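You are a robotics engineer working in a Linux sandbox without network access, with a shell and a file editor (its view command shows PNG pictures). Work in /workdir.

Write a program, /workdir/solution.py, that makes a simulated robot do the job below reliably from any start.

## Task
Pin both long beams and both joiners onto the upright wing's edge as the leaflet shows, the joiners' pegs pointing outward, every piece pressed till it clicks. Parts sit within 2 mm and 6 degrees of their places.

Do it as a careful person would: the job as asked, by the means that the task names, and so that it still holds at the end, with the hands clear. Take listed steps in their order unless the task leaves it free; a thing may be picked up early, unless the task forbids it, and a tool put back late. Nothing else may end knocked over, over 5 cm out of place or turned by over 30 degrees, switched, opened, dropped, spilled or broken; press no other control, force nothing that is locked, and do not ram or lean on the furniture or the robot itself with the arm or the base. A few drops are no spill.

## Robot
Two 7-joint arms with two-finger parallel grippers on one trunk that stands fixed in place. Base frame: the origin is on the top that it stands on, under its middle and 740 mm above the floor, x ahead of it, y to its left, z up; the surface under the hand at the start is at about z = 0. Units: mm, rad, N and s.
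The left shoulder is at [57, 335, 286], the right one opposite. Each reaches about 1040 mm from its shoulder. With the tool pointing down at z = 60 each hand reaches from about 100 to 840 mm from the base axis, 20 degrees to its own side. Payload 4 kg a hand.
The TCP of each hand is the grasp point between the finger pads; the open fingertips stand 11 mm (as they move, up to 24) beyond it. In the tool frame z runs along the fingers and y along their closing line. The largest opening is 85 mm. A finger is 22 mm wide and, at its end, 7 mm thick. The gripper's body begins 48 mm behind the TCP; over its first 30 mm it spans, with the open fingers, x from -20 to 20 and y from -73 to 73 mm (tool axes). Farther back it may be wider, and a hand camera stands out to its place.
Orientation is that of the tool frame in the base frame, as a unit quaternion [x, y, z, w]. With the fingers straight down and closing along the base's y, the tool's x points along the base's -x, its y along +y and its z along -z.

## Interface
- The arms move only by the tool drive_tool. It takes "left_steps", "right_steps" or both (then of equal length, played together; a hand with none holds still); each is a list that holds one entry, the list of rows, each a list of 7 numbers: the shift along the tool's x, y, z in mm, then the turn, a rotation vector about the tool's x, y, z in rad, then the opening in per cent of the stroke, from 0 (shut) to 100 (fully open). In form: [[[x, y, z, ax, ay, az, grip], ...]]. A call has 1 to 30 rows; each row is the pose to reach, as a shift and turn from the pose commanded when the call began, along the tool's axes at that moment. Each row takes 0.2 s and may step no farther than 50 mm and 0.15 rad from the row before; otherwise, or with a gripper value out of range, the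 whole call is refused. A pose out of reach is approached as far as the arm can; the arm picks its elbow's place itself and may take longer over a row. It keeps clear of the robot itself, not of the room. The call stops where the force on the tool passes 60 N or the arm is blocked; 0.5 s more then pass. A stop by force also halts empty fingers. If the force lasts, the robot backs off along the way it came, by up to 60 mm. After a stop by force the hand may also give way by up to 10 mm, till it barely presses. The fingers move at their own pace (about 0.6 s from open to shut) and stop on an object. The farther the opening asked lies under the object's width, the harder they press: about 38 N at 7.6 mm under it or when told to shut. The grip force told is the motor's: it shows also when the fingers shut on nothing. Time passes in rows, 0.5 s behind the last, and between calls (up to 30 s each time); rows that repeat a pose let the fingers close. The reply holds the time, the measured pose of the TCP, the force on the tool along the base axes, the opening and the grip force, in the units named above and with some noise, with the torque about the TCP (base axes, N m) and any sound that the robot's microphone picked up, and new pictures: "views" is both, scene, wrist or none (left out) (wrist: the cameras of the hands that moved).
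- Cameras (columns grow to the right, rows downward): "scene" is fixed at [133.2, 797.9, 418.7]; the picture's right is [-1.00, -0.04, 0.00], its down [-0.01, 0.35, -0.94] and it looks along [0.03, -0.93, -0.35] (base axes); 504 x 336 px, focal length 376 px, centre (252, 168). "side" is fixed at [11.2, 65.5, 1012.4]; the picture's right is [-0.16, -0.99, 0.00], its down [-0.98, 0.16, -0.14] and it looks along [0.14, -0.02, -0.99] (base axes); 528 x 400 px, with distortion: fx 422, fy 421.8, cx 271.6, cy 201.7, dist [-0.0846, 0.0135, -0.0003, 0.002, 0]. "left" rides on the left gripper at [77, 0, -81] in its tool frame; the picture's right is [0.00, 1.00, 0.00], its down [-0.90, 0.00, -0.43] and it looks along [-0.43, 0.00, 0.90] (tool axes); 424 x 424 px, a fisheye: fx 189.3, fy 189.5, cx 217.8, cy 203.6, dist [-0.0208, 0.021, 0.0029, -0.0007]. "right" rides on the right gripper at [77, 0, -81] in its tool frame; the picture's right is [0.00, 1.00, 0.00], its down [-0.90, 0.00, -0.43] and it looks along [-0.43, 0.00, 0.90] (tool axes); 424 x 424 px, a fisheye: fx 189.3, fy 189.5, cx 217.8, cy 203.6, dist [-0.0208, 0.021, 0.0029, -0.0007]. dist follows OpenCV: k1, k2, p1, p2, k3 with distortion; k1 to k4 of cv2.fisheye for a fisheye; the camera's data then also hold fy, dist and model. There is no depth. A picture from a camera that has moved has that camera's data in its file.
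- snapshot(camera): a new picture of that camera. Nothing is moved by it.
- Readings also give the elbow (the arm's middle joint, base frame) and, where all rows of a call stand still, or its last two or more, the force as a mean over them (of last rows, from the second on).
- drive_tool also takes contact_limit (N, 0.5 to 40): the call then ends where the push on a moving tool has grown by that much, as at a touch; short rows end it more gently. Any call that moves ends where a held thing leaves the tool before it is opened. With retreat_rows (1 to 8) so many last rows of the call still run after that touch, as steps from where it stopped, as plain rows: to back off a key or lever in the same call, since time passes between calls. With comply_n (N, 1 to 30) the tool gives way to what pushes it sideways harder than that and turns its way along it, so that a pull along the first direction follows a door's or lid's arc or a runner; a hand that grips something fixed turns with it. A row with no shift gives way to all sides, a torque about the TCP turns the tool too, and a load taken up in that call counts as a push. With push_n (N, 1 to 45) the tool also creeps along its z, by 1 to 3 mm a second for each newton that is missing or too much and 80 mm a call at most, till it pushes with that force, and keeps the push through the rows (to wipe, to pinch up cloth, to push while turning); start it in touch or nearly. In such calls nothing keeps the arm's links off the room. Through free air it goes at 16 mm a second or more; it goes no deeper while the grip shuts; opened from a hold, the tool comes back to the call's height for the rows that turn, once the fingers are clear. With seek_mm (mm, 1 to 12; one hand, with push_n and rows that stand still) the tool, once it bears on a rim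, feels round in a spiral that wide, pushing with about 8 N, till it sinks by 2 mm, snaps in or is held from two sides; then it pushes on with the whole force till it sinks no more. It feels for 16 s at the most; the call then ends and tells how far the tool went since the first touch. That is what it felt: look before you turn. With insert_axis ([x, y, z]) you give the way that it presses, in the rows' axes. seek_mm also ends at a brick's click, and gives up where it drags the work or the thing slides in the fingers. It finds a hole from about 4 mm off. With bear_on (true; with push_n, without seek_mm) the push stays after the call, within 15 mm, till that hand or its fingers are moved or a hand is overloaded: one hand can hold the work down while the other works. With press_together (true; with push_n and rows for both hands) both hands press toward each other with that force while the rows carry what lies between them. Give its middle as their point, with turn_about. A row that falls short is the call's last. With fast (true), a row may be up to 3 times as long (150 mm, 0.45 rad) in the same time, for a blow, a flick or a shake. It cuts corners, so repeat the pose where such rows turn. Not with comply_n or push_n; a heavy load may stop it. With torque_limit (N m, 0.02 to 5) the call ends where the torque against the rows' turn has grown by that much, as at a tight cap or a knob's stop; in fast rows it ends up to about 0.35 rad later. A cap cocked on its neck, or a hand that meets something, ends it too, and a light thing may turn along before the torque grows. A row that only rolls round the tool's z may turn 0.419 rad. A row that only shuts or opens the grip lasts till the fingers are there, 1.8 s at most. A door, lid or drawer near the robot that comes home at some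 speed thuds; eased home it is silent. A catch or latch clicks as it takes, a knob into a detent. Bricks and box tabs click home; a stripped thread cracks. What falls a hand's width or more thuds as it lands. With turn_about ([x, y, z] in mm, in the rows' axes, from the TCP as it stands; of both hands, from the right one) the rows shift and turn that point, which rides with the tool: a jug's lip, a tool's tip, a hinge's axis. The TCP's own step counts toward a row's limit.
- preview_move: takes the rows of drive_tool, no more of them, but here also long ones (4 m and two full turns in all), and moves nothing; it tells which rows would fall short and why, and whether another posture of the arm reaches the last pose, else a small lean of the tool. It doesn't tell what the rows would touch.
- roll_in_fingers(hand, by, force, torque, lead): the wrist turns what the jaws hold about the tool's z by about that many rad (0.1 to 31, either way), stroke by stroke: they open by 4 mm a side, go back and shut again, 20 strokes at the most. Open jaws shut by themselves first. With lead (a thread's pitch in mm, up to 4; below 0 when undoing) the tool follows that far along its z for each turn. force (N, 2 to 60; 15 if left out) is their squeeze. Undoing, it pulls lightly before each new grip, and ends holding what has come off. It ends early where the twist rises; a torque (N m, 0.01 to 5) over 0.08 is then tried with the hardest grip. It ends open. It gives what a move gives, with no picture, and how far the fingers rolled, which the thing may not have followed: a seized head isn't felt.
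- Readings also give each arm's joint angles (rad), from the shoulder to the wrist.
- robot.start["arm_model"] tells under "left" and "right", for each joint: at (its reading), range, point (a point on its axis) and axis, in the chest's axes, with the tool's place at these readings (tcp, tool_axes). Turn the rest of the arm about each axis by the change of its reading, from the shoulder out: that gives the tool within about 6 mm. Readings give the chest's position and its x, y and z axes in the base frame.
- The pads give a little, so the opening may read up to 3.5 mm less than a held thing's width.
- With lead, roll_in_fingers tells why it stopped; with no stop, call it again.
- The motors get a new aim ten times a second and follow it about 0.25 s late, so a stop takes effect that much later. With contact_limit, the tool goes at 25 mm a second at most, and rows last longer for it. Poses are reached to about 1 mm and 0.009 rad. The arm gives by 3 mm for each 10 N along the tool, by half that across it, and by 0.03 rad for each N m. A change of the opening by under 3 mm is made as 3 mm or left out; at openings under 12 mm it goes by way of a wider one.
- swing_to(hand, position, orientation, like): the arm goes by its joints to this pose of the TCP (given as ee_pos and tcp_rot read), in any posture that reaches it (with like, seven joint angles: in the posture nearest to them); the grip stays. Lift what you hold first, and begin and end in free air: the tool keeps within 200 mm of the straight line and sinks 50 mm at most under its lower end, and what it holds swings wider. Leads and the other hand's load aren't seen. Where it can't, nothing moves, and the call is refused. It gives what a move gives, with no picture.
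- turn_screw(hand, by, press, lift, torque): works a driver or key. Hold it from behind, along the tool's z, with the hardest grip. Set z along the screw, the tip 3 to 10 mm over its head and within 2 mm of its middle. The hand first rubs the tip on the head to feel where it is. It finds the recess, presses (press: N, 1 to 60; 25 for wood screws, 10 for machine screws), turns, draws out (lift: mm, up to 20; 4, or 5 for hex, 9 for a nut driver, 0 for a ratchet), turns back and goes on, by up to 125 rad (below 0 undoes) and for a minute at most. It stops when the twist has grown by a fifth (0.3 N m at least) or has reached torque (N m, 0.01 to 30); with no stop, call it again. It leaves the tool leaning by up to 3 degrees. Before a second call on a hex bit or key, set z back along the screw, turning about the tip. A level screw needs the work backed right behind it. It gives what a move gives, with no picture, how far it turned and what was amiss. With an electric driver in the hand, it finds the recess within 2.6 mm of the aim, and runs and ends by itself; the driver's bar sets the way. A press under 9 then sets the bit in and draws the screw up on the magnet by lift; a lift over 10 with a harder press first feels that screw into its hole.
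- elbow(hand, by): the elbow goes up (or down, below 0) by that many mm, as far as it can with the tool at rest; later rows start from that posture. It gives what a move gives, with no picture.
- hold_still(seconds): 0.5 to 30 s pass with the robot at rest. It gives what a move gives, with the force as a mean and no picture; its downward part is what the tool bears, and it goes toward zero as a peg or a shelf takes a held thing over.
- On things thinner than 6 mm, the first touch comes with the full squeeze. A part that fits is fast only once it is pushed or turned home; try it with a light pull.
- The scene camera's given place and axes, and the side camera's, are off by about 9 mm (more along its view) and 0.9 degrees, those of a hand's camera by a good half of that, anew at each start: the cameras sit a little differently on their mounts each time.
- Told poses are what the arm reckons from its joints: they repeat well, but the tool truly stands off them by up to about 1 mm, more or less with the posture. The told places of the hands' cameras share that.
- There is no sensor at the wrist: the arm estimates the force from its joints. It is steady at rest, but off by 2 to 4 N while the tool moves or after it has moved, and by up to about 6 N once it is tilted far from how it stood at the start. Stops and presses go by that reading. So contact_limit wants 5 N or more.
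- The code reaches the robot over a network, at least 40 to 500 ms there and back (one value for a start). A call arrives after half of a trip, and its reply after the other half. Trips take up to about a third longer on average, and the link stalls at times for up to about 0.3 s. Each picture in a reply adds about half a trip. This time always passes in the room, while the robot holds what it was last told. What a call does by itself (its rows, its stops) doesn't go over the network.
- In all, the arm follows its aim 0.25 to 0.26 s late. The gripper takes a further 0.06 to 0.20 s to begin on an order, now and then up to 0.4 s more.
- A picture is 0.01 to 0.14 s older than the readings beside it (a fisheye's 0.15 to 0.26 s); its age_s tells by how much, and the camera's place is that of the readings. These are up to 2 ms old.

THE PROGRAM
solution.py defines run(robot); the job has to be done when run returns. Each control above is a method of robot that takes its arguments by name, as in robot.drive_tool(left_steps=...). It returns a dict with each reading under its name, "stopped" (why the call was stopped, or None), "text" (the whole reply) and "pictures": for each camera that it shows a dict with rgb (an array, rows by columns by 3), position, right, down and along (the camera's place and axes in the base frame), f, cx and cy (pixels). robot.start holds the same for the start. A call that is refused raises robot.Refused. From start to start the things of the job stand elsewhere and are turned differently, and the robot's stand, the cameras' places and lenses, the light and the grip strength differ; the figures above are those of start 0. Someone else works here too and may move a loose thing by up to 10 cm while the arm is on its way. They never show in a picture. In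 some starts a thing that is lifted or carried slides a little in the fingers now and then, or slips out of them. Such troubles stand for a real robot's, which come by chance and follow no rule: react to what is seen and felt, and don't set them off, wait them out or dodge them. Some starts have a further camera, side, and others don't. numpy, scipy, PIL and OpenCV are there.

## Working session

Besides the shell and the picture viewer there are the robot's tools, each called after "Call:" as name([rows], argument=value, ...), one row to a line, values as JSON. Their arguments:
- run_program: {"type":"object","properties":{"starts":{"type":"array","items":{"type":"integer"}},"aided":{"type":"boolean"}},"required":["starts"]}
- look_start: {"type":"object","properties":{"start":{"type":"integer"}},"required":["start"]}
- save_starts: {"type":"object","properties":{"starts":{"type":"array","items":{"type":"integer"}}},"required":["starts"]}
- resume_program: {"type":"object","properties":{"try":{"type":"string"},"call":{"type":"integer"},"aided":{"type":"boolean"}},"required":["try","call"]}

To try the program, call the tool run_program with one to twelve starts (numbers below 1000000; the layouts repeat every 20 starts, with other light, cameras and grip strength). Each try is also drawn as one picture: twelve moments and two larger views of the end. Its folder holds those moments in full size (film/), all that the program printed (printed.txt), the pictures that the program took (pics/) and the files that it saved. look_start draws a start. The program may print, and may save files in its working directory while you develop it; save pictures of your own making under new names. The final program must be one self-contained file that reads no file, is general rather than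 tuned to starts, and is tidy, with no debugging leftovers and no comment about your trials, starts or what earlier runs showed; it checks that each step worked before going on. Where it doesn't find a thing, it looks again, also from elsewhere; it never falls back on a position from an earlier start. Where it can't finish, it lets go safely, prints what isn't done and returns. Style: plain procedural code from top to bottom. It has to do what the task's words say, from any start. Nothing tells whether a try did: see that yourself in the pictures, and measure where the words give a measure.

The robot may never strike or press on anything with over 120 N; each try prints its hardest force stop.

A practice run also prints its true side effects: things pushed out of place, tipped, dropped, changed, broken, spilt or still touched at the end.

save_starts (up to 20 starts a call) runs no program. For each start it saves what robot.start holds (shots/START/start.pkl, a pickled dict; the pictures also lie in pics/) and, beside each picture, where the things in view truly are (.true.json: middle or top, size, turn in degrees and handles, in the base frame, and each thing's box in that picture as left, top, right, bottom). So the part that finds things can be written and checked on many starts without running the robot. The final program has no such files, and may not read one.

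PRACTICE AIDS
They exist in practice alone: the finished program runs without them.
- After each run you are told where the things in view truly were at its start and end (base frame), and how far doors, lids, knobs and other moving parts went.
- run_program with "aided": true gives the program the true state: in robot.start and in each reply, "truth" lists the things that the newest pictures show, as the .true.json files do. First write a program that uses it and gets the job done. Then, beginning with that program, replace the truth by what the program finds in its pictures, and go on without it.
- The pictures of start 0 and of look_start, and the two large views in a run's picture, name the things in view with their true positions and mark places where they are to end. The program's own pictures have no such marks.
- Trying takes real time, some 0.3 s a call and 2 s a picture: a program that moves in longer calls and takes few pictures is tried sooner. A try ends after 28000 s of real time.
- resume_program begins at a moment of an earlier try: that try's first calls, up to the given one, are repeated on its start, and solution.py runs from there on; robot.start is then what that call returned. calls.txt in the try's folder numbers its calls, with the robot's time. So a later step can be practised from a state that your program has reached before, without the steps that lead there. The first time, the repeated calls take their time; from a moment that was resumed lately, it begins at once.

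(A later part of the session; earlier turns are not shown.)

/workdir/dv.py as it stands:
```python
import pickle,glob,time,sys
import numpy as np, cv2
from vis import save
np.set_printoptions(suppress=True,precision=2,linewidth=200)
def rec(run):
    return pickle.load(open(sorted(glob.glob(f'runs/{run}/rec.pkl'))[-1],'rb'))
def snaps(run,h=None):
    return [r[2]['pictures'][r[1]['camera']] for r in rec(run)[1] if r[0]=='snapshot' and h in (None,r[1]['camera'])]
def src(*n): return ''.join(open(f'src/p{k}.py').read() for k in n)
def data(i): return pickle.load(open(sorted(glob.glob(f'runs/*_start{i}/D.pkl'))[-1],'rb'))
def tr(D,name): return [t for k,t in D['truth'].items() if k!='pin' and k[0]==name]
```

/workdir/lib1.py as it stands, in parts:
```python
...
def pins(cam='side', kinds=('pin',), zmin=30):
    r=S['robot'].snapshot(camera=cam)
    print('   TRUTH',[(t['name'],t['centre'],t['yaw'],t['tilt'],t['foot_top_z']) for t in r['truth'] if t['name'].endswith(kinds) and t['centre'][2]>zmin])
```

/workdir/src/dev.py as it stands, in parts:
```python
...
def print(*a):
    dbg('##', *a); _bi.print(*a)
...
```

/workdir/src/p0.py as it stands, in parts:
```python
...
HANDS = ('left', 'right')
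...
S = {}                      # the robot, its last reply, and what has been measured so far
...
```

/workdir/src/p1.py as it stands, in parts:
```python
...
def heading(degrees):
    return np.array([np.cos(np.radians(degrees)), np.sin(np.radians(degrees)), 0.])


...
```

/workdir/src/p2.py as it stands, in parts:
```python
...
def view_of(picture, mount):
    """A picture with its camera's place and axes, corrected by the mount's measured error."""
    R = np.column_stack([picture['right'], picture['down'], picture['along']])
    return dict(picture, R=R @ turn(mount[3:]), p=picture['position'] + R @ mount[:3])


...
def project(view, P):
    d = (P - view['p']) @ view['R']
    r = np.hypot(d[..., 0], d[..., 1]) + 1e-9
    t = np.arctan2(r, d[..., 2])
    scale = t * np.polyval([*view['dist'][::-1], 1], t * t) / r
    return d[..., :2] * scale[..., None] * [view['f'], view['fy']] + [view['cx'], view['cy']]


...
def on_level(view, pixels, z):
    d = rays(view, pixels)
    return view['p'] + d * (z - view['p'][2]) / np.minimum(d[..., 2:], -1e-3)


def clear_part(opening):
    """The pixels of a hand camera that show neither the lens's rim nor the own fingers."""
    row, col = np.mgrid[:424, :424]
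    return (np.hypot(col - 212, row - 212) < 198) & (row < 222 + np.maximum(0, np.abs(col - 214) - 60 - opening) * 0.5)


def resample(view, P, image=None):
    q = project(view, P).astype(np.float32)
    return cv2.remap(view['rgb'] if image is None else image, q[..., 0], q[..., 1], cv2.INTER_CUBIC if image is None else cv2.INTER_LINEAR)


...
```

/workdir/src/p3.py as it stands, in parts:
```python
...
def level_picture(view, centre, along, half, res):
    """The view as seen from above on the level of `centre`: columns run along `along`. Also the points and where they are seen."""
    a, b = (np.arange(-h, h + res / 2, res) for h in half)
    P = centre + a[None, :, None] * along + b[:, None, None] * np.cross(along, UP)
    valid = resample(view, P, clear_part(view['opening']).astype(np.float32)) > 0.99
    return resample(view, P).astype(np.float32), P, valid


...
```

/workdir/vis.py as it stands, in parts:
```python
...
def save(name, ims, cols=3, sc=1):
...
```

View /workdir/tmp/a.png

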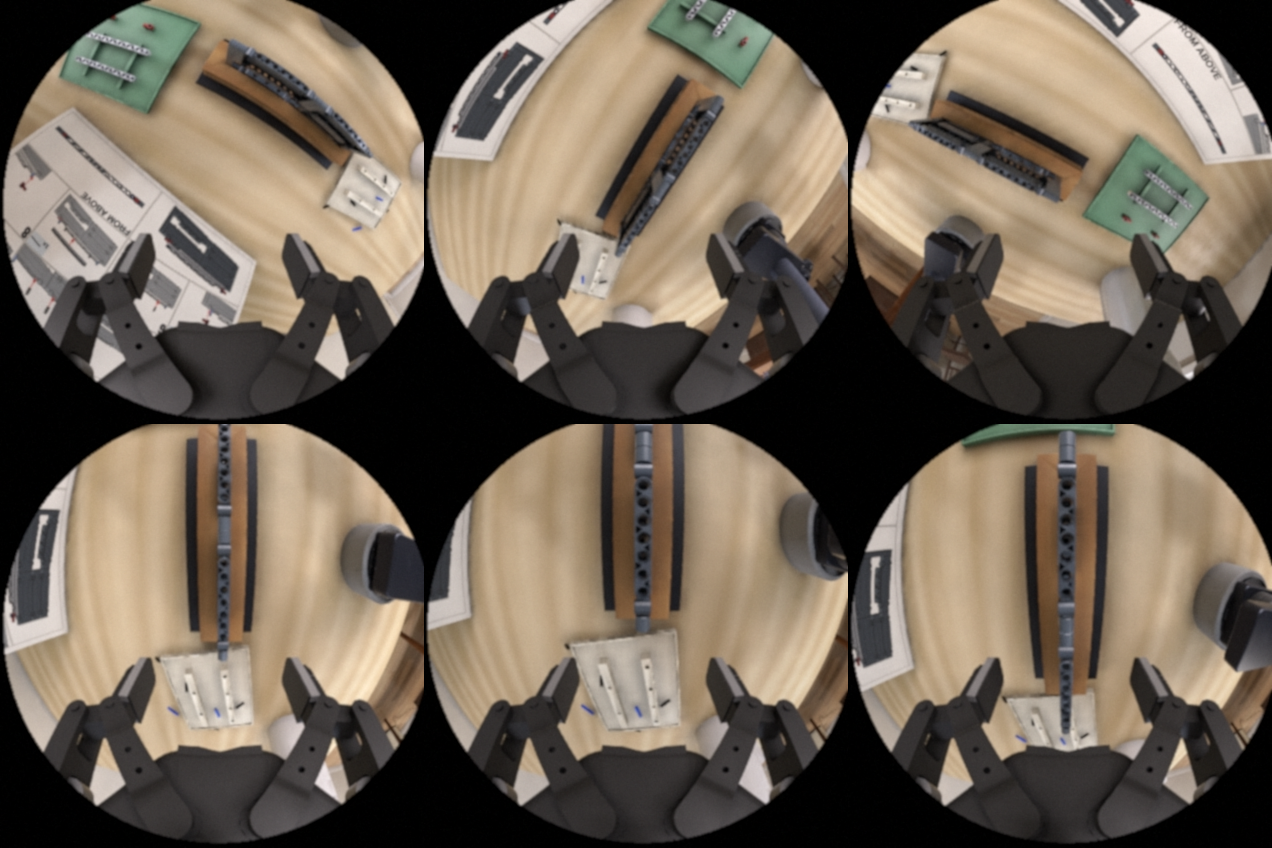

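```bash
cd /workdir && cat > t2.py <<'E'
from dv import *
exec(src(0,1,2,3))
ims=[]
for i in range(10):
    D=data(i)
    for t,vs in D['pins']:
        c=np.array(t['centre'],float)
        im=level_picture(vs[0],c,heading(-90),(24,24),0.33)[0].copy()
        cv2.putText(im,'%d %s z%d'%(i,t['name'][0],c[2]),(2,12),0,0.4,(255,0,0))
        ims.append(im)
print(len(ims))
save('tmp/a.png',ims,10)
E
python t2.py
```

```text
60
```

View /workdir/tmp/a.png

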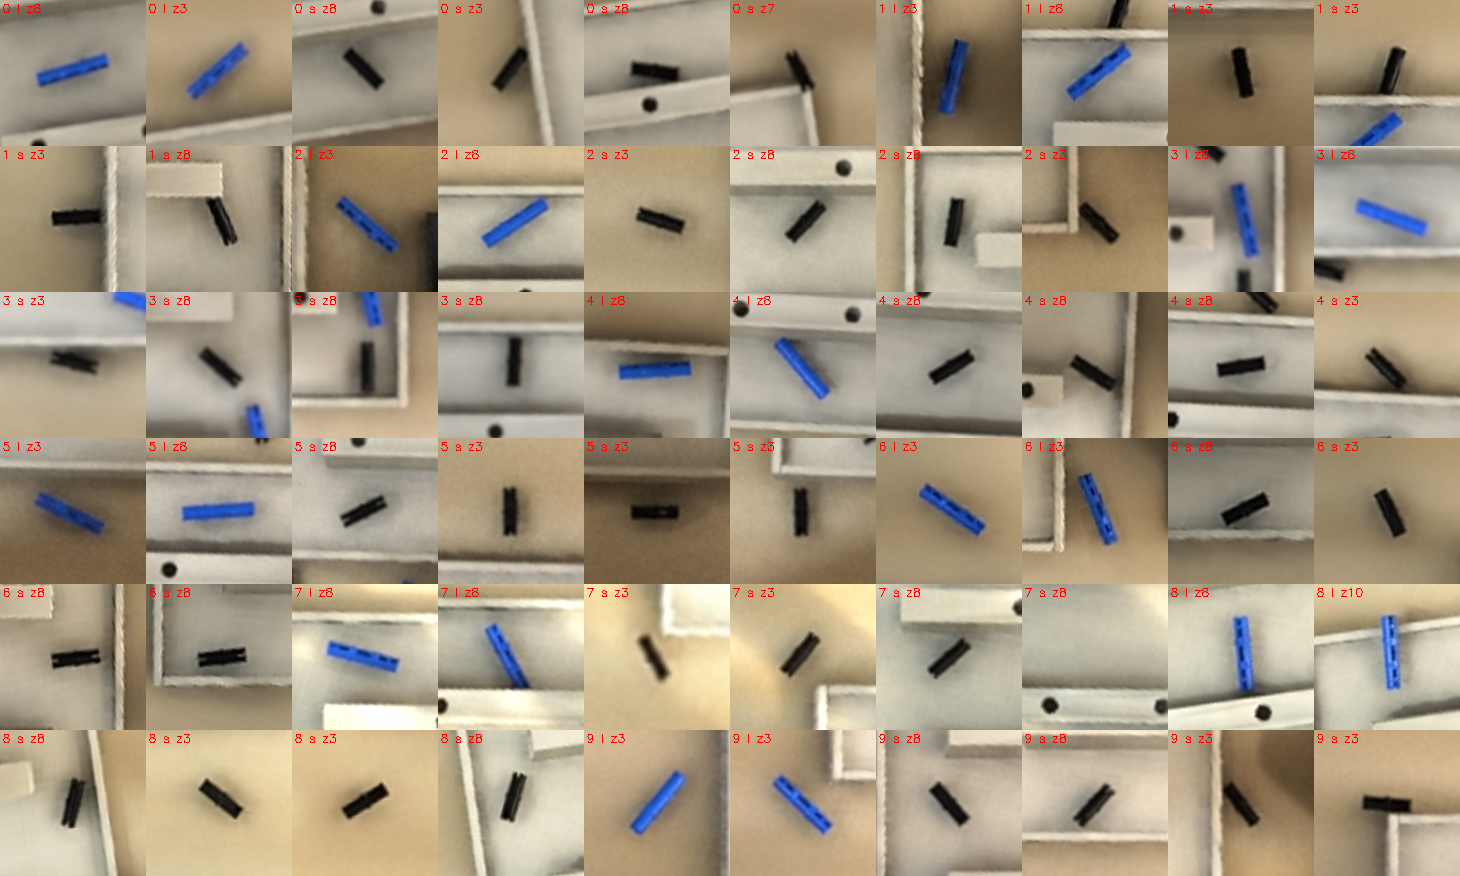

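```bash
cd /workdir && cat > t2.py <<'E'
from dv import *
exec(src(0,1,2,3))
def contrast(image, valid, sigma):
    g = np.log(image.mean(2) + 15)
    blur = lambda a: cv2.GaussianBlur((a * valid).astype(np.float32), (0, 0), sigma) / (cv2.GaussianBlur(valid.astype(np.float32), (0, 0), sigma) + 1e-3)
    return (g - blur(g)) * valid
ims=[]
for i in range(0,10,2):
    D=data(i)
    vs=[view_of(dict(p,opening=85),D['mount']['left']) for p in snaps(f'016_start{i}','left')[:8]]
    acc=[];val=[]
    for v in vs:
        im,P,valid=level_picture(v,D['W']+[0,0,102],heading(-90),(130,30),0.5)
        acc.append(im*valid[...,None]); val.append(valid)
    m=np.sum(acc,0)/np.maximum(np.sum(val,0),1)[...,None]
    ims.append(m*1.3)
    ims.append(level_picture(D['wing'][1],D['W']+[0,0,102],heading(-90),(130,30),0.5)[0]*1.3)
save('tmp/a.png',ims,2,1.3)
E
python t2.py
```

```text
(no output)
```

View /workdir/tmp/a.png

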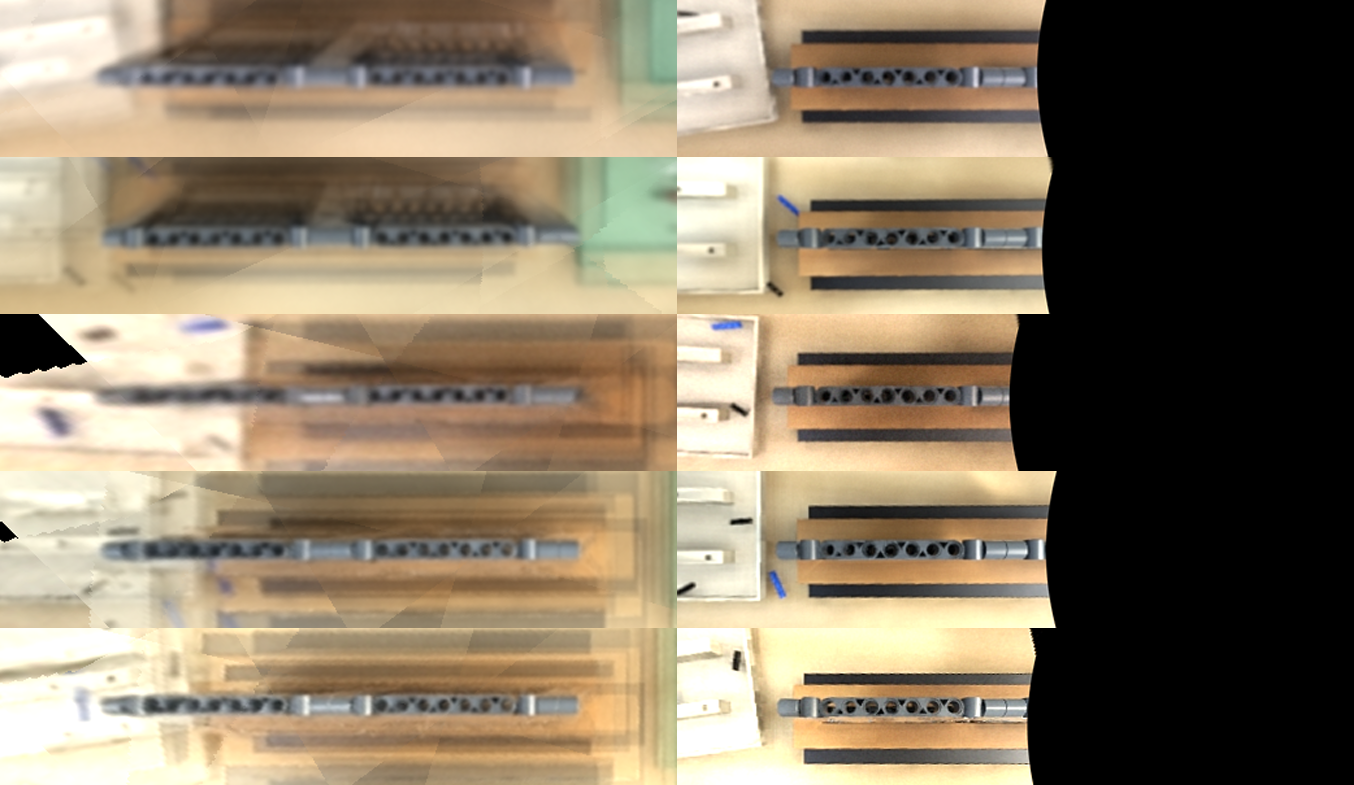

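```bash
cd /workdir && cat > t2.py <<'E'
from dv import *
exec(src(0,1,2,3))
ims=[]
for i in range(0,10,2):
    D=data(i)
    t,v=[p for p in D['parts'] if p[0]['name']=='long beam'][0]
    ims.append(level_picture(v,np.array(t['centre'])+[0,0,4.],heading(t['yaw']),(66,14),0.25)[0])
    js=[level_picture(v,np.array(t['centre'])+[0,0,4.],heading(t['yaw']),(16,14),0.25)[0] for t,v in D['parts'] if t['name']=='joiner']
    ims.append(np.hstack(js+[level_picture(D['wing'][2],D['W']+[0,-40,102],heading(-90),(33,14),0.25)[0]]))
save('tmp/a.png',ims,2,1.3)
E
python t2.py
```

```text
(no output)
```

View /workdir/tmp/a.png

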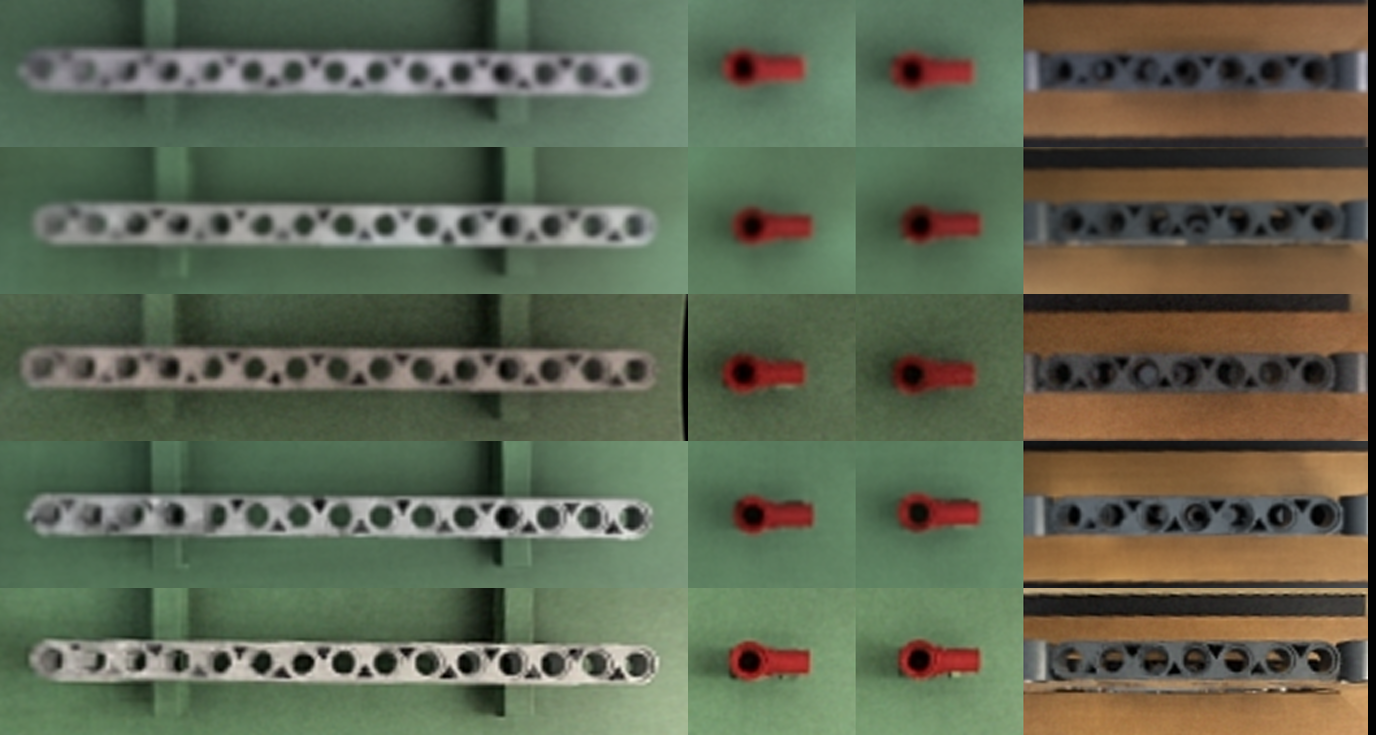

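```bash
cd /workdir && cat > src/p3.py <<'E'
# ---------------------------------------------------------------- finding things of known shape

WING_TOP = 102.
PITCH = 8.                  # from hole to hole, and the height of a beam or joiner
WING_HOLES = [*range(0, 7), *range(11, 18)]


def darkness(rgb):
    return -np.log(rgb.mean(-1) + 25)


def blueness(rgb):
    return np.log((rgb[..., 2] + 20) / (rgb[..., 0] + 20))


def paleness(rgb):
    return np.log(rgb[..., 0] + rgb[..., 2] + 50)


def redness(rgb):
    return (rgb[..., 0] - rgb[..., 1:].max(-1)) / (rgb.max(-1) + 30)


def level_picture(views, centre, half, res):
    """The mean of the views as seen from above on the level of `centre`, the points shown, and which are seen."""
    x, y = (np.arange(-round(h / res), round(h / res) + 1) * res for h in half)
    P = centre + np.stack(np.broadcast_arrays(x[:, None], y[None], 0.), -1)
    seen = np.array([resample(view, P, clear_part(view['opening']).astype(np.float32)) > 0.99 for view in views])
    total = sum(resample(view, P) * s[..., None].astype(np.float32) for view, s in zip(views, seen))
    return (total / np.maximum(seen.sum(0), 1)[..., None]).astype(np.float32), P, seen.any(0)


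def match(views, shade, pattern, size, centre, reach, yaws, res):
    """Where, within `reach` of `centre` and on its level, the pattern fits best: its origin, its yaw and the correlation.

    pattern(a, b) gives the expected shade and its weight at a mm along and b mm across; `size` bounds a and b."""
    half = np.max([np.abs([heading(yaw)[:2], heading(yaw + 90)[:2]]).T @ size for yaw in yaws], 0)
    half, reach = np.ceil(half / res) * res, np.ceil(np.ones(2) * reach / res) * res
    rgb, P, seen = level_picture(views, centre, half + reach, res)
    image, seen = shade(rgb), seen.astype(np.float32)
    image = ((image - image.mean()) * seen).astype(np.float32)
    x, y = (np.arange(-round(h / res), round(h / res) + 1) * res for h in half)
    best = centre, yaws[0], -1.
    for yaw in yaws:
        c, s = heading(yaw)[:2]
        value, weight = (np.float32(m) for m in pattern(x[:, None] * c + y * s, y * c - x[:, None] * s))
        value = cv2.GaussianBlur(value, (0, 0), max(0.7, 0.4 / res))
        value -= (value * weight).sum() / weight.sum()
        summed = lambda picture, power: cv2.matchTemplate(picture, weight * value ** power, cv2.TM_CCORR)
        count, mean = summed(seen, 0) + 1e-3, summed(image, 0)
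        spread = np.maximum(summed(image ** 2, 0) - mean ** 2 / count, 0) + count * 0.03 ** 2
        score = (summed(image, 1) - mean * summed(seen, 1) / count) / np.sqrt(spread * (weight * value ** 2).sum())
        i, j = np.unravel_index(score.argmax(), score.shape)
        if score[i, j] > best[2]:
            best = centre + [i * res - reach[0], j * res - reach[1], 0], yaw, score[i, j]
    return best


def about(yaw, spread, step):
    return yaw + np.arange(-spread, spread + step / 2, step)


def hole_row(holes, middle):
    """The pattern of a row of holes with the small triangles between them, about hole number `middle`."""
    def pattern(a, b):
        k = a / PITCH + middle
        near, gap = np.round(k), np.floor(k)
        r = np.hypot((k - near) * PITCH, b)
        side = b * np.where((gap % 2 == 1) != (gap > 8), 1, -1) * (1 if holes is WING_HOLES else np.where(gap > 8, 1, -1))
        triangle = (side < 3.1) & (np.abs(k - gap - 0.5) * PITCH < (side - 1) * 0.65) & np.isin(gap, holes) & np.isin(gap + 1, holes)
        return 0.5 * (r < 2.4) + 0.25 * (r < 3.1) + triangle, np.isin(near, holes) & (np.abs(b) < 3.5)
    return pattern


def bar(length, breadth, margin):
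    return lambda a, b: (np.hypot(np.maximum(np.abs(a) - (length - breadth) / 2, 0), b) < breadth / 2,
                         (np.abs(a) < length / 2 + margin) & (np.abs(b) < breadth / 2 + margin))
E
cat > t2.py <<'E'
from dv import *
exec(src(0,1,2,3))
for i in range(0,10):
    D=data(i); t0=time.time()
    vs=[view_of(dict(p,opening=85),D['mount']['left']) for p in snaps(f'016_start{i}','left')[:8]]
    c,yaw,s=match(vs,blueness,bar(183,9,10),(102,15),np.array([240,0,102.]),(130,200),about(-90,40,2),1.5)
    t1=time.time()
    c2,yaw2,s2=match(D['wing'][1:],darkness,hole_row(WING_HOLES,8.5),(73,4),c+4*heading(yaw-180),(5,12),about(yaw,3,0.5),0.3)
    c3,yaw3,s3=match(D['wing'][1:],darkness,hole_row(WING_HOLES,8.5),(73,4),c2,1,about(yaw2,.6,0.1),0.1)
    out=[match([v],darkness,hole_row(WING_HOLES,8.5),(73,4),c2,1.5,[yaw3],0.1) for v in D['wing']]
    print(i,c-D['W'],yaw,round(s,2),'|',(c3-D['W']-[0,4,102])[:2],round(yaw3,2),round(s2,2),round(s3,2),'|',[(o[0]-c3)[:2] for o in out],'%.1f %.1f'%(t1-t0,time.time()-t1))
E
python t2.py
```

```text
0 [  2.5   1.  102. ] -90.0 0.85 | [0.5 1.2] -90.0 0.81 0.82 | [array([0.2, 0.1]), array([ 0.1, -0.2]), array([0. , 0.3])] 0.4 0.8
1 [ -0.5  -0.5 102. ] -90.0 0.82 | [-1.7 -0.6] -90.0 0.71 0.71 | [array([0.1, 0.2]), array([-0.1, -0.1]), array([0.1, 0.3])] 0.3 0.7
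2 [  1.   3. 102.] -90.0 0.85 | [-0.5 -0.3] -89.5 0.81 0.81 | [array([-0.3, -0.1]), array([0. , 0.1]), array([ 0. , -0.2])] 0.3 0.8
3 [  0.5   0.  102. ] -90.0 0.75 | [-0.6 -0.1] -90.1 0.77 0.77 | [array([-0.1, -0.1]), array([ 0. , -0.2]), array([0.1, 0.2])] 0.4 0.7
4 [ -1.   -1.5 102. ] -90.0 0.67 | [-1.2  1.4] -89.9 0.78 0.79 | [array([ 0.3, -0.1]), array([ 0. , -0.2]), array([0.1, 0.3])] 0.4 0.7
5 [  1.    1.5 102. ] -90.0 0.82 | [-1.9  1.4] -90.2 0.67 0.68 | [array([-0.1, -0.4]), array([ 0. , -0.1]), array([0. , 0.2])] 0.4 0.7
6 [ -1.  -1. 102.] -90.0 0.75 | [-0.2 -0.2] -90.1 0.8 0.8 | [array([ 0.2, -0.6]), array([0.1, 0.1]), array([0., 0.])] 0.3 0.7
7 [  2.5  -1.  102. ] -90.0 0.74 | [-0.3  1.6] -90.1 0.75 0.76 | [array([0.3, 0. ]), array([ 0. , -0.1]), array([0. , 0.1])] 0.4 0.7
8 [  0.5  -4.  102. ] -90.0 0.73 | [ 0.  -0.1] -89.7 0.68 0.69 | [array([ 0.4, -0.3]), array([ 0. , -0.2]), array([0. , 0.1])] 0.3 0.7
9 [ -1.    4.5 102. ] -90.0 0.81 | [-1.1  1.2] -90.0 0.76 0.76 | [array([-0.2, -0.3]), array([-0.1,  0.2]), array([ 0. , -0.2])] 0.4 0.7
```

```bash
cd /workdir && cat > t2.py <<'E'
from dv import *
exec(src(0,1,2,3))
DOTS=np.array([(-51,-24),(-17,-24),(17,-24),(51,-24),(-25.5,24),(25.5,24)])
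def dots(a,b):
    r=np.min([np.hypot(a-x,b-y) for x,y in DOTS],0)
    return r<2.5,(np.abs(np.abs(b)-24)<4.5)&(np.abs(a)<60)
def rect(view,c,yaw,half,res):
    a, b = (np.arange(-h, h + res / 2, res) for h in half)
    P = c + a[None, :, None] * heading(yaw) + b[:, None, None] * heading(yaw-90)
    return resample(view, P).astype(np.float32), resample(view, P, clear_part(view['opening']).astype(np.float32)) > 0.99,P
acc={19:[],9:[]}
for i in range(0,10):
    D=data(i); t0=time.time(); T=tr(D,'pin tray')[0]
    c,yaw,s=match(D['over'],darkness,dots,(61,29),D['W']+[20,240,19.],(100,100),about(-90,40,3),1.)
    c2,yaw2,s2=match(D['over'],darkness,dots,(61,29),c,2,about(yaw,3,.25),.25)
    print(i,(c2-T['centre'])[:2],yaw2-T['yaw'],round(s,2),round(s2,2),'%.1f'%(time.time()-t0))
    for t,vs in D['pins']:
        c3,yaw3,s3=match(vs,darkness,dots,(61,29),c2,2,about(yaw2,1,.25),.25)
        print('      ',(c3-c2)[:2],yaw3-yaw2,round(s3,2),end='')
        if s3>.6:
          for v in vs:
            for z in acc:
                im,ok,P=rect(v,c3*[1,1,0]+[0,0,z],yaw3,(95,70),0.25)
                w=ok*np.exp(-np.sum((P-v['p'])[...,:2]**2,-1)/25**2)+1e-9*ok
                acc[z].append((im*w[...,None],w))
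    print()
ims=[sum(a for a,w in acc[z])/(sum(w for a,w in acc[z])+1e-12)[...,None] for z in acc]
pickle.dump(ims,open('tmp/tray.pkl','wb'))
save('tmp/a.png',ims,2)
E
python t2.py
```

```text
0 [1. 1.] -0.5 0.87 0.87 1.1
       [-0.25 -0.25] 0.0 0.8       [ 0.25 -0.5 ] 0.0 0.69       [0. 0.] 0.0 0.88       [-0.25 -0.25] -0.25 0.52       [ 0.  -0.5] 0.25 0.9       [ 0.   -0.25] 0.5 0.73
1 [-0.5  -0.75] 0.0 0.84 0.9 0.8
       [-0.5 -0.5] 0.5 0.51       [ 0.   -0.75] -0.25 0.65       [ 0.5 -0.5] 0.0 0.75       [-0.25 -0.75] -0.5 0.67       [ 0.25 -0.75] 0.0 0.52       [-0.25  0.  ] 0.0 0.63
2 [-1.5  -1.25] 0.0 0.78 0.87 0.9
       [0. 0.] 0.0 0.36       [ 0.75 -0.25] 0.0 0.82       [0.75 0.  ] 0.0 0.52       [0.75 0.  ] 0.0 0.82       [ 0.75 -0.25] 0.0 0.66       [-0.5  0. ] 0.0 0.66
3 [ 0.25 -0.75] 0.0 0.86 0.87 0.8
       [-0.25  0.  ] 0.0 0.6       [ 0.25 -0.25] 0.0 0.89       [ 0.75 -0.5 ] 0.0 0.87       [-0.5   0.25] 0.0 0.6       [-0.25 -0.25] 0.0 0.68       [0.25 0.  ] 0.0 0.89
4 [-0.75  0.25] 0.0 0.84 0.9 0.9
       [-0.25 -0.5 ] 0.0 0.68       [ 0.   -0.25] 0.0 0.81       [ 0.5  -0.75] 0.0 0.82       [-0.5 -0.5] 0.0 0.66       [ 0.5  -0.75] 0.0 0.9       [ 0.5 -0.5] 0.0 0.9
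5 [0.  0.5] -0.5 0.84 0.86 0.8
       [-0.75  0.5 ] 0.0 0.84       [0.25 0.  ] 0.0 0.77       [-0.75  0.5 ] 0.0 0.78       [ 1.  -0.5] 0.25 0.81       [-1.25  0.  ] 0.25 0.61       [-1.    0.75] 0.0 0.8
6 [-0.25 -1.5 ] 0.0 0.86 0.9 0.8
       [-0.5   0.25] -0.75 0.75       [0.5 0. ] 0.0 0.66       [0.   0.25] 0.0 0.78       [-1.  1.] 0.0 0.35       [0.  0.5] 0.0 0.64       [-0.25  0.25] -0.25 0.83
7 [0.25 0.5 ] 0.25 0.87 0.88 0.9
       [-0.25  0.  ] -0.5 0.66       [-0.25  0.25] 0.0 0.89       [-0.75  0.25] 0.0 0.86       [-1.   -0.25] -1.0 0.37       [-0.25  0.  ] -0.25 0.78       [0. 0.] 0.0 0.88
8 [ 1.  -0.5] 0.0 0.91 0.92 1.0
       [0.25 0.  ] 0.0 0.92       [ 0.25 -0.25] -0.25 0.67       [-1.25  0.75] 0.25 0.62       [0.   0.25] 0.0 0.92       [-0.75  0.5 ] 0.0 0.71       [0. 0.] 0.0 0.74
9 [-0.5  0.5] 0.0 0.82 0.88 0.9
       [ 0.25 -0.25] 0.0 0.01       [-0.5 -0.5] -0.25 0.71       [-0.25 -0.25] -0.5 0.74       [-0.25 -0.25] 0.0 0.88       [-1.  -0.5] 0.75 0.5       [0.5 0. ] 0.0 0.37
```

View /workdir/tmp/a.png

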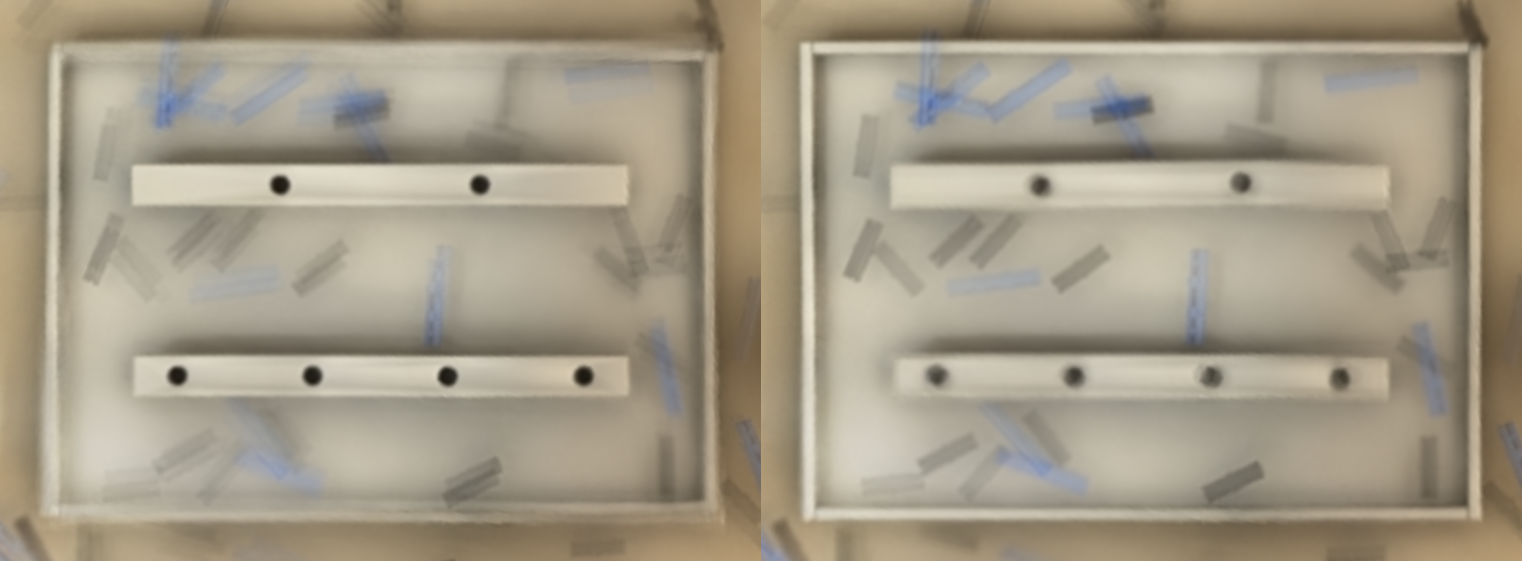

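```bash
cd /workdir && cat > t2.py <<'E'
from dv import *
exec(src(0,1,2,3))
def find_leaflet(points):
    points = points[(points[:,2]>15)&(points[:,2]<280)&(points[:,0]>300)&(points[:,0]<800)]
    best=0,
    for yaw in about(0,45,0.5):
        for tilt in (60,):
            d = points@heading(yaw) - points[:,2]/np.tan(np.radians(tilt))
            near=np.abs(d[:,None]-d)<4
            k=near.sum(1).argmax()
            if near[k].sum()>best[0]: best=near[k].sum(),yaw,np.median(d[near[k]]),points[near[k]]@heading(yaw+90),len(points)
    return best
for i in range(0,10):
    D=data(i); T=tr(D,'wing leaflet')
    if not T: T=[t for t in rec(f'016_start{i}')[0]['truth'] if t['name']=='wing leaflet']
    T=T[0]; y=T['yaw']+90; c=np.array(T['centre'])
    for P in (D['cloudL'],np.r_[D['cloudL'],D['cloudR']]):
        n,yaw,d,s,m=find_leaflet(P)
        cc=c@heading(yaw+90)
        print(i,n,m,yaw-y,'%.1f'%(d-c@heading(yaw)),np.percentile(s,[0,2,98,100])-cc,c,y,end=' | ')
    print()
E
python t2.py
```

```text
0 97 101 0.5 -97.2 [-190.21 -161.43  172.67  173.58] [ 485. -117.  133.] -14.0 | 0 160 164 0.5 -97.7 [-190.21 -157.38  171.8   173.58] [ 485. -117.  133.] -14.0 | 
1 54 54 -1.0 -103.4 [-35.95 -13.26 111.81 112.18] [490.  32. 133.] 17.0 | 1 187 195 0.5 -101.5 [-84.08 -11.53 194.95 197.71] [490.  32. 133.] 17.0 | 
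2 159 162 0.5 -99.0 [-194.14 -189.66  173.83  174.77] [462. -38. 133.] 7.0 | 2 292 295 0.5 -99.3 [-194.14 -177.1   173.03  174.77] [462. -38. 133.] 7.0 | 
3 64 68 -3.0 -98.9 [ 23.64  24.08 169.31 169.82] [534.   0. 133.] 17.0 | 3 82 105 1.5 -94.8 [ 29.22  30.1  173.96 201.31] [534.   0. 133.] 17.0 | 
4 3 4 -13.0 -241.7 [-239.1  -239.08 -229.92 -229.55] [561.  43. 133.] 11.0 | 4 11 15 -0.5 -100.0 [ 95.33  95.47 181.15 196.92] [561.  43. 133.] 11.0 | 
5 54 54 0.5 -100.3 [ 30.54  31.28 173.67 174.49] [527. -59. 133.] 2.0 | 5 86 86 1.0 -98.8 [-10.36  -9.36 174.63 199.68] [527. -59. 133.] 2.0 | 
6 40 44 -0.5 -97.7 [ 28.79  28.88 114.72 116.88] [547. -11. 133.] 4.0 | 6 45 55 4.0 -92.8 [ 35.54  35.67 173.92 174.46] [547. -11. 133.] 4.0 | 
7 33 33 -0.5 -98.7 [-179.16  -84.21   98.08   98.16] [516.  39. 133.] 5.0 | 7 101 113 0.0 -101.7 [-178.52  -81.54  172.34  172.83] [516.  39. 133.] 5.0 | 
8 3 5 -35.0 2.2 [-394.47 -394.13 -172.14 -163.23] [509. 165. 133.] 2.0 | 8 53 60 1.0 -99.2 [-191.53 -190.15  168.57  172.22] [509. 165. 133.] 2.0 | 
9 75 81 1.0 -99.9 [-189.13 -160.    174.16  174.73] [ 515. -104.  133.] -11.0 | 9 117 123 1.0 -99.6 [-189.13 -157.73  174.1   174.73] [ 515. -104.  133.] -11.0 | 
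```

```bash
cd /workdir && cat > t2.py <<'E'
from dv import *
exec(src(0,1,2,3))
def foot(a,b): return (np.abs(a)<210)&(b>0),(np.abs(a)<250)&(np.abs(b)<20)
ims=[]
for i in range(0,10):
    D=data(i); T=tr(D,'wing leaflet'); t0=time.time()
    if not T: T=[t for t in rec(f'016_start{i}')[0]['truth'] if t['name']=='wing leaflet']
    T=T[0]; y=T['yaw']; c=np.array(T['centre'])
    vs=[view_of(dict(p,opening=85),D['mount'][h]) for h in HANDS[:1] for p in snaps(f'016_start{i}',h)[:8]]
    p,yaw,s=match(vs,blueness,foot,(250,20),np.array([430,0,8.]),(130,260),about(-90,40,1.5),3.)
    print(i,yaw-y,(p-c)@heading(y+90),(p-c)@heading(y),s,time.time()-t0)
    ims.append(level_picture(vs,np.array([350,0,8.]),(270,450),3.)[0][::-1,::-1])
save('tmp/a.png',ims,5)
E
python t2.py
```

```text
0 1.0 -97.7396894511347 -3.457326423083132 0.9237889 0.6691608428955078
1 0.0 -99.16935196985808 6.28009791949172 0.9236776 0.6720588207244873
2 1.0 -98.85382432511646 0.9599043176327323 0.8832972 0.6390378475189209
3 0.0 -99.62010295817046 0.9138307302310695 0.9172096 0.6387672424316406
4 0.0 -99.82483489002543 -0.04836506139578778 0.9190531 0.6709187030792236
5 0.0 -99.97398219861208 -2.490558843231012 0.9022837 0.650827169418335
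6 1.0 -99.24713629193147 0.07705745115037144 0.9313732 0.6348745822906494
7 0.0 -98.41148209771998 0.42448949355521237 0.9227108 0.6382217407226562
8 0.0 -97.0456087109598 -0.38707869908531733 0.89559793 0.6506271362304688
9 1.0 -101.40647126616767 2.393237419044194 0.9223457 0.6419146060943604
```

```bash
cd /workdir && python - <<'E'
s=open('src/p3.py').read()
i=s.index('def hole_row')
s=s[:i]+'''def hole_row(holes, middle, mirrored=()):
    """The pattern of a row of holes with small triangles between them, about hole number `middle`."""
    def pattern(a, b):
        k = a / PITCH + middle
        near, gap = np.round(k), np.floor(k)
        r = np.hypot((k - near) * PITCH, b)
        side = np.where((gap % 2 == 0) != np.isin(gap, mirrored), b, -b)
        triangle = (side < 3.1) & (np.abs(k - gap - 0.5) * PITCH < (side - 1) * 0.65)
        triangle &= np.isin(gap, holes) & np.isin(gap + 1, holes)
        return 0.5 * (r < 2.4) + 0.25 * (r < 3.1) + triangle, np.isin(near, holes) & (np.abs(b) < 3.5)
    return pattern


def bar(length, breadth, margin):
    return lambda a, b: (np.hypot(np.maximum(np.abs(a) - (length - breadth) / 2, 0), b) < breadth / 2,
                         (np.abs(a) < length / 2 + margin) & (np.abs(b) < breadth / 2 + margin))


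def leaflet_foot(a, b):
    return (np.abs(a) < 210) & (b > 0), (np.abs(a) < 250) & (np.abs(b) < 20)


def rack_holes(a, b):
    holes = [(-51, -24), (-17, -24), (17, -24), (51, -24), (-25, 24), (25, 24)]
    return np.min([np.hypot(a - x, b - y) for x, y in holes], 0) < 2.5, (np.abs(np.abs(b) - 24) < 4.5) & (np.abs(a) < 60)


# ---------------------------------------------------------------- what stands on the table

BLOCKS = {      # each block: its middle along and across the thing, half its length and breadth, its top
    'wing': [(-4, 0, 117, 39, 14), (-4, 0, 117, 25, 38), (-4, 0, 93, 6, 128)],
    'pin tray': [(0, 0, 85, 60, 5), (0, 58.5, 85, 1.5, 9), (0, -58.5, 85, 1.5, 9), (83.5, 0, 1.5, 60, 9),
                 (-83.5, 0, 1.5, 60, 9), (0, 24, 62, 5, 19), (0, -24, 62, 5, 19)],
    'beam tray': [(0, 0, 95, 75, 6)]}
COLUMNS = [(57, 335, 75), (57, -335, 75), (0, 0, 50)]       # the robot's own: x, y, radius


def local(name, P):
    """Points in the axes of a thing that has been found: along and across."""
    origin, yaw = S['place'][name]
    return (P - origin) @ heading(yaw), (P - origin) @ heading(yaw + 90)


def clearance(P):
    """How far each point is, sideways, from the nearest thing that rises above it."""
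    gaps = [np.hypot(P[..., 0] - x, P[..., 1] - y) - radius for x, y, radius in COLUMNS]
    a, b = local('leaflet', P)
    gaps.append(np.where(P[..., 2] < 290, np.maximum(np.abs(a) - 218, 0.5 * P[..., 2] - 0.87 * b - 10), np.inf))
    for name in BLOCKS.keys() & S['place'].keys():
        a, b = local(name, P)
        for a0, b0, length, breadth, top in BLOCKS[name]:
            gaps.append(np.where(P[..., 2] < top, np.maximum(np.abs(a - a0) - length, np.abs(b - b0) - breadth), np.inf))
    return np.min(gaps, 0)


def ground(P):
    """The height of what lies under these points."""
    z = np.zeros(P.shape[:-1])
    for name in BLOCKS.keys() & S['place'].keys():
        a, b = local(name, P)
        for a0, b0, length, breadth, top in BLOCKS[name]:
            z = np.where((np.abs(a - a0) < length) & (np.abs(b - b0) < breadth), np.maximum(z, top), z)
    return z
'''
open('src/p3.py','w').write(s)
E
cat > src/p4.py <<'E'


# ---------------------------------------------------------------- seeing pins

LENGTH = {'long': 24., 'short': 16.}
RADIUS = 2.4


def pin_shade(view, pixels_per_mm):
    """For each pixel, how much less red it is than the ground around it: near 1 on black and on blue pins."""
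    red = view['rgb'][..., 0].astype(np.float32) + 5
    span = 2 * int(5.5 * pixels_per_mm) + 3
    around = cv2.morphologyEx(cv2.GaussianBlur(red, (0, 0), 0.8), cv2.MORPH_CLOSE,
                              cv2.getStructuringElement(cv2.MORPH_ELLIPSE, (span, span)))
    return 1 - red / around


def spot_pins(view):
    """Rough places of what may be pins lying within sight."""
    shade = pin_shade(view, view['f'] / view['p'][2])
    P = on_level(view, np.dstack(np.meshgrid(np.arange(424), np.arange(424))), 5.)
    area = np.abs(np.cross(np.gradient(P, axis=0), np.gradient(P, axis=1))[..., 2])
    sight = clear_part(view['opening']) & (np.linalg.norm(P - view['p'], axis=-1) < 1.45 * view['p'][2])
    count, labels = cv2.connectedComponents(((shade > 0.42) & sight).astype(np.uint8))
    spots = []
    for label in range(1, count):
        blob = labels == label
        if not 30 < area[blob].sum() < 420:
            continue
        middle = P[blob].mean(0)
        line = middle + np.linspace(0.02, 1, 150)[:, None] * (view['p'] - middle)
        if clearance(line[line[:, 2] > 12]).min() > -1.5:
            spots.append(middle)
    return spots


def fit_pin(views, near):
    """Fits a cylinder to the pin that lies nearest to `near` in these views, or gives None."""
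    grid = np.dstack(np.meshgrid(np.arange(424), np.arange(424)))
    shades = [pin_shade(view, view['f'] / np.linalg.norm(view['p'] - near)) for view in views]
    marked = [dict(view, rgb=np.dstack([shade, blueness(view['rgb'].astype(np.float32)), shade])) for view, shade in zip(views, shades)]
    trials = []
    for kind, sign in (('long', 1), ('short', -1)):
        tinted = lambda m: np.clip(m[..., 0], 0, 1) * np.clip(0.5 + sign * (m[..., 1] - 0.45) * 2, 0, 1)
        trials.append((*match(marked[:1], tinted, bar(LENGTH[kind], 4.8, 3), (15, 6), near, 9, np.arange(0, 180, 10), 0.5), kind))
    return trials
E
cat > t2.py <<'E'
from dv import *
exec(src(0,1,2,3,4))
def setup(i):
    D=data(i)
    vs=[view_of(dict(p,opening=85),D['mount'][h]) for h in HANDS[:1] for p in snaps(f'016_start{i}',h)[:8]]
    S['place']={}
    S['place']['leaflet']=match(vs,blueness,leaflet_foot,(250,20),np.array([430,0,8.]),(130,260),about(-90,40,1.5),3.)[:2]
    S['place']['wing']=match(D['wing'][1:],darkness,hole_row(WING_HOLES,8.5,range(7)),(73,4),D['W']+[0,4,102],3,about(-90,1,0.25),0.25)[:2]
    c,yaw,s=match(D['over'],darkness,rack_holes,(61,29),D['W']+[20,240,19.],(100,100),about(-90,40,3),1.)
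    S['place']['pin tray']=match(D['over'],darkness,rack_holes,(61,29),c,2,about(yaw,3,.25),.25)[:2]
    return S['place']
pl=[dict(setup(i)) for i in range(10)]
pickle.dump(pl,open('tmp/pl.pkl','wb'))
ims=[]
for i in range(10):
    D=data(i); S['place']=pl[i]; t0=time.time()
    T=np.array([t['centre'] for t in D['truth']['pin']])
    cnt=np.zeros(len(T),int); false=[]
    for v in D['over']:
        sp=spot_pins(v); im=v['rgb'].copy()
        for p in sp:
            d=np.linalg.norm((T-p)[:,:2],axis=1)
            cv2.circle(im,project(v,p).astype(int),12,(255,0,0) if d.min()>6 else (0,200,0),1)
            if d.min()<6: cnt[d.argmin()]+=1
            else: false.append(p[:2].round())
        ims.append(im[:260])
    print(i,cnt,false,'%.1f'%(time.time()-t0))
save('tmp/a.png',ims[:12],3)
E
python t2.py
```

```text
0 [3 3 3 2 3 3] [] 0.1
1 [3 3 3 3 2 3] [array([162., 300.]), array([198., 281.])] 0.1
2 [2 3 1 3 2 2] [array([280., 228.]), array([249., 225.]), array([198., 230.]), array([249., 195.]), array([198., 212.]), array([198., 193.]), array([237.,  81.])] 0.1
3 [3 3 3 3 3 3] [] 0.1
4 [3 3 3 3 3 3] [array([326., 380.]), array([293., 363.]), array([244., 379.]), array([206., 382.]), array([243., 361.]), array([205., 348.]), array([290., 302.])] 0.1
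5 [3 3 3 3 3 3] [array([284., 255.]), array([284., 225.]), array([253., 230.]), array([203., 245.]), array([203., 216.]), array([251., 172.]), array([200., 184.]), array([200., 161.]), array([204., 217.])] 0.1
6 [2 2 3 1 3 3] [array([361., 307.]), array([248., 325.]), array([248., 301.]), array([248., 226.])] 0.1
7 [3 3 3 2 3 3] [array([282., 333.])] 0.1
8 [3 2 3 3 2 2] [array([300., 326.]), array([250., 313.]), array([303., 301.]), array([310., 252.]), array([259., 250.]), array([262., 229.])] 0.1
9 [2 3 3 3 2 2] [array([248., 151.])] 0.1
```

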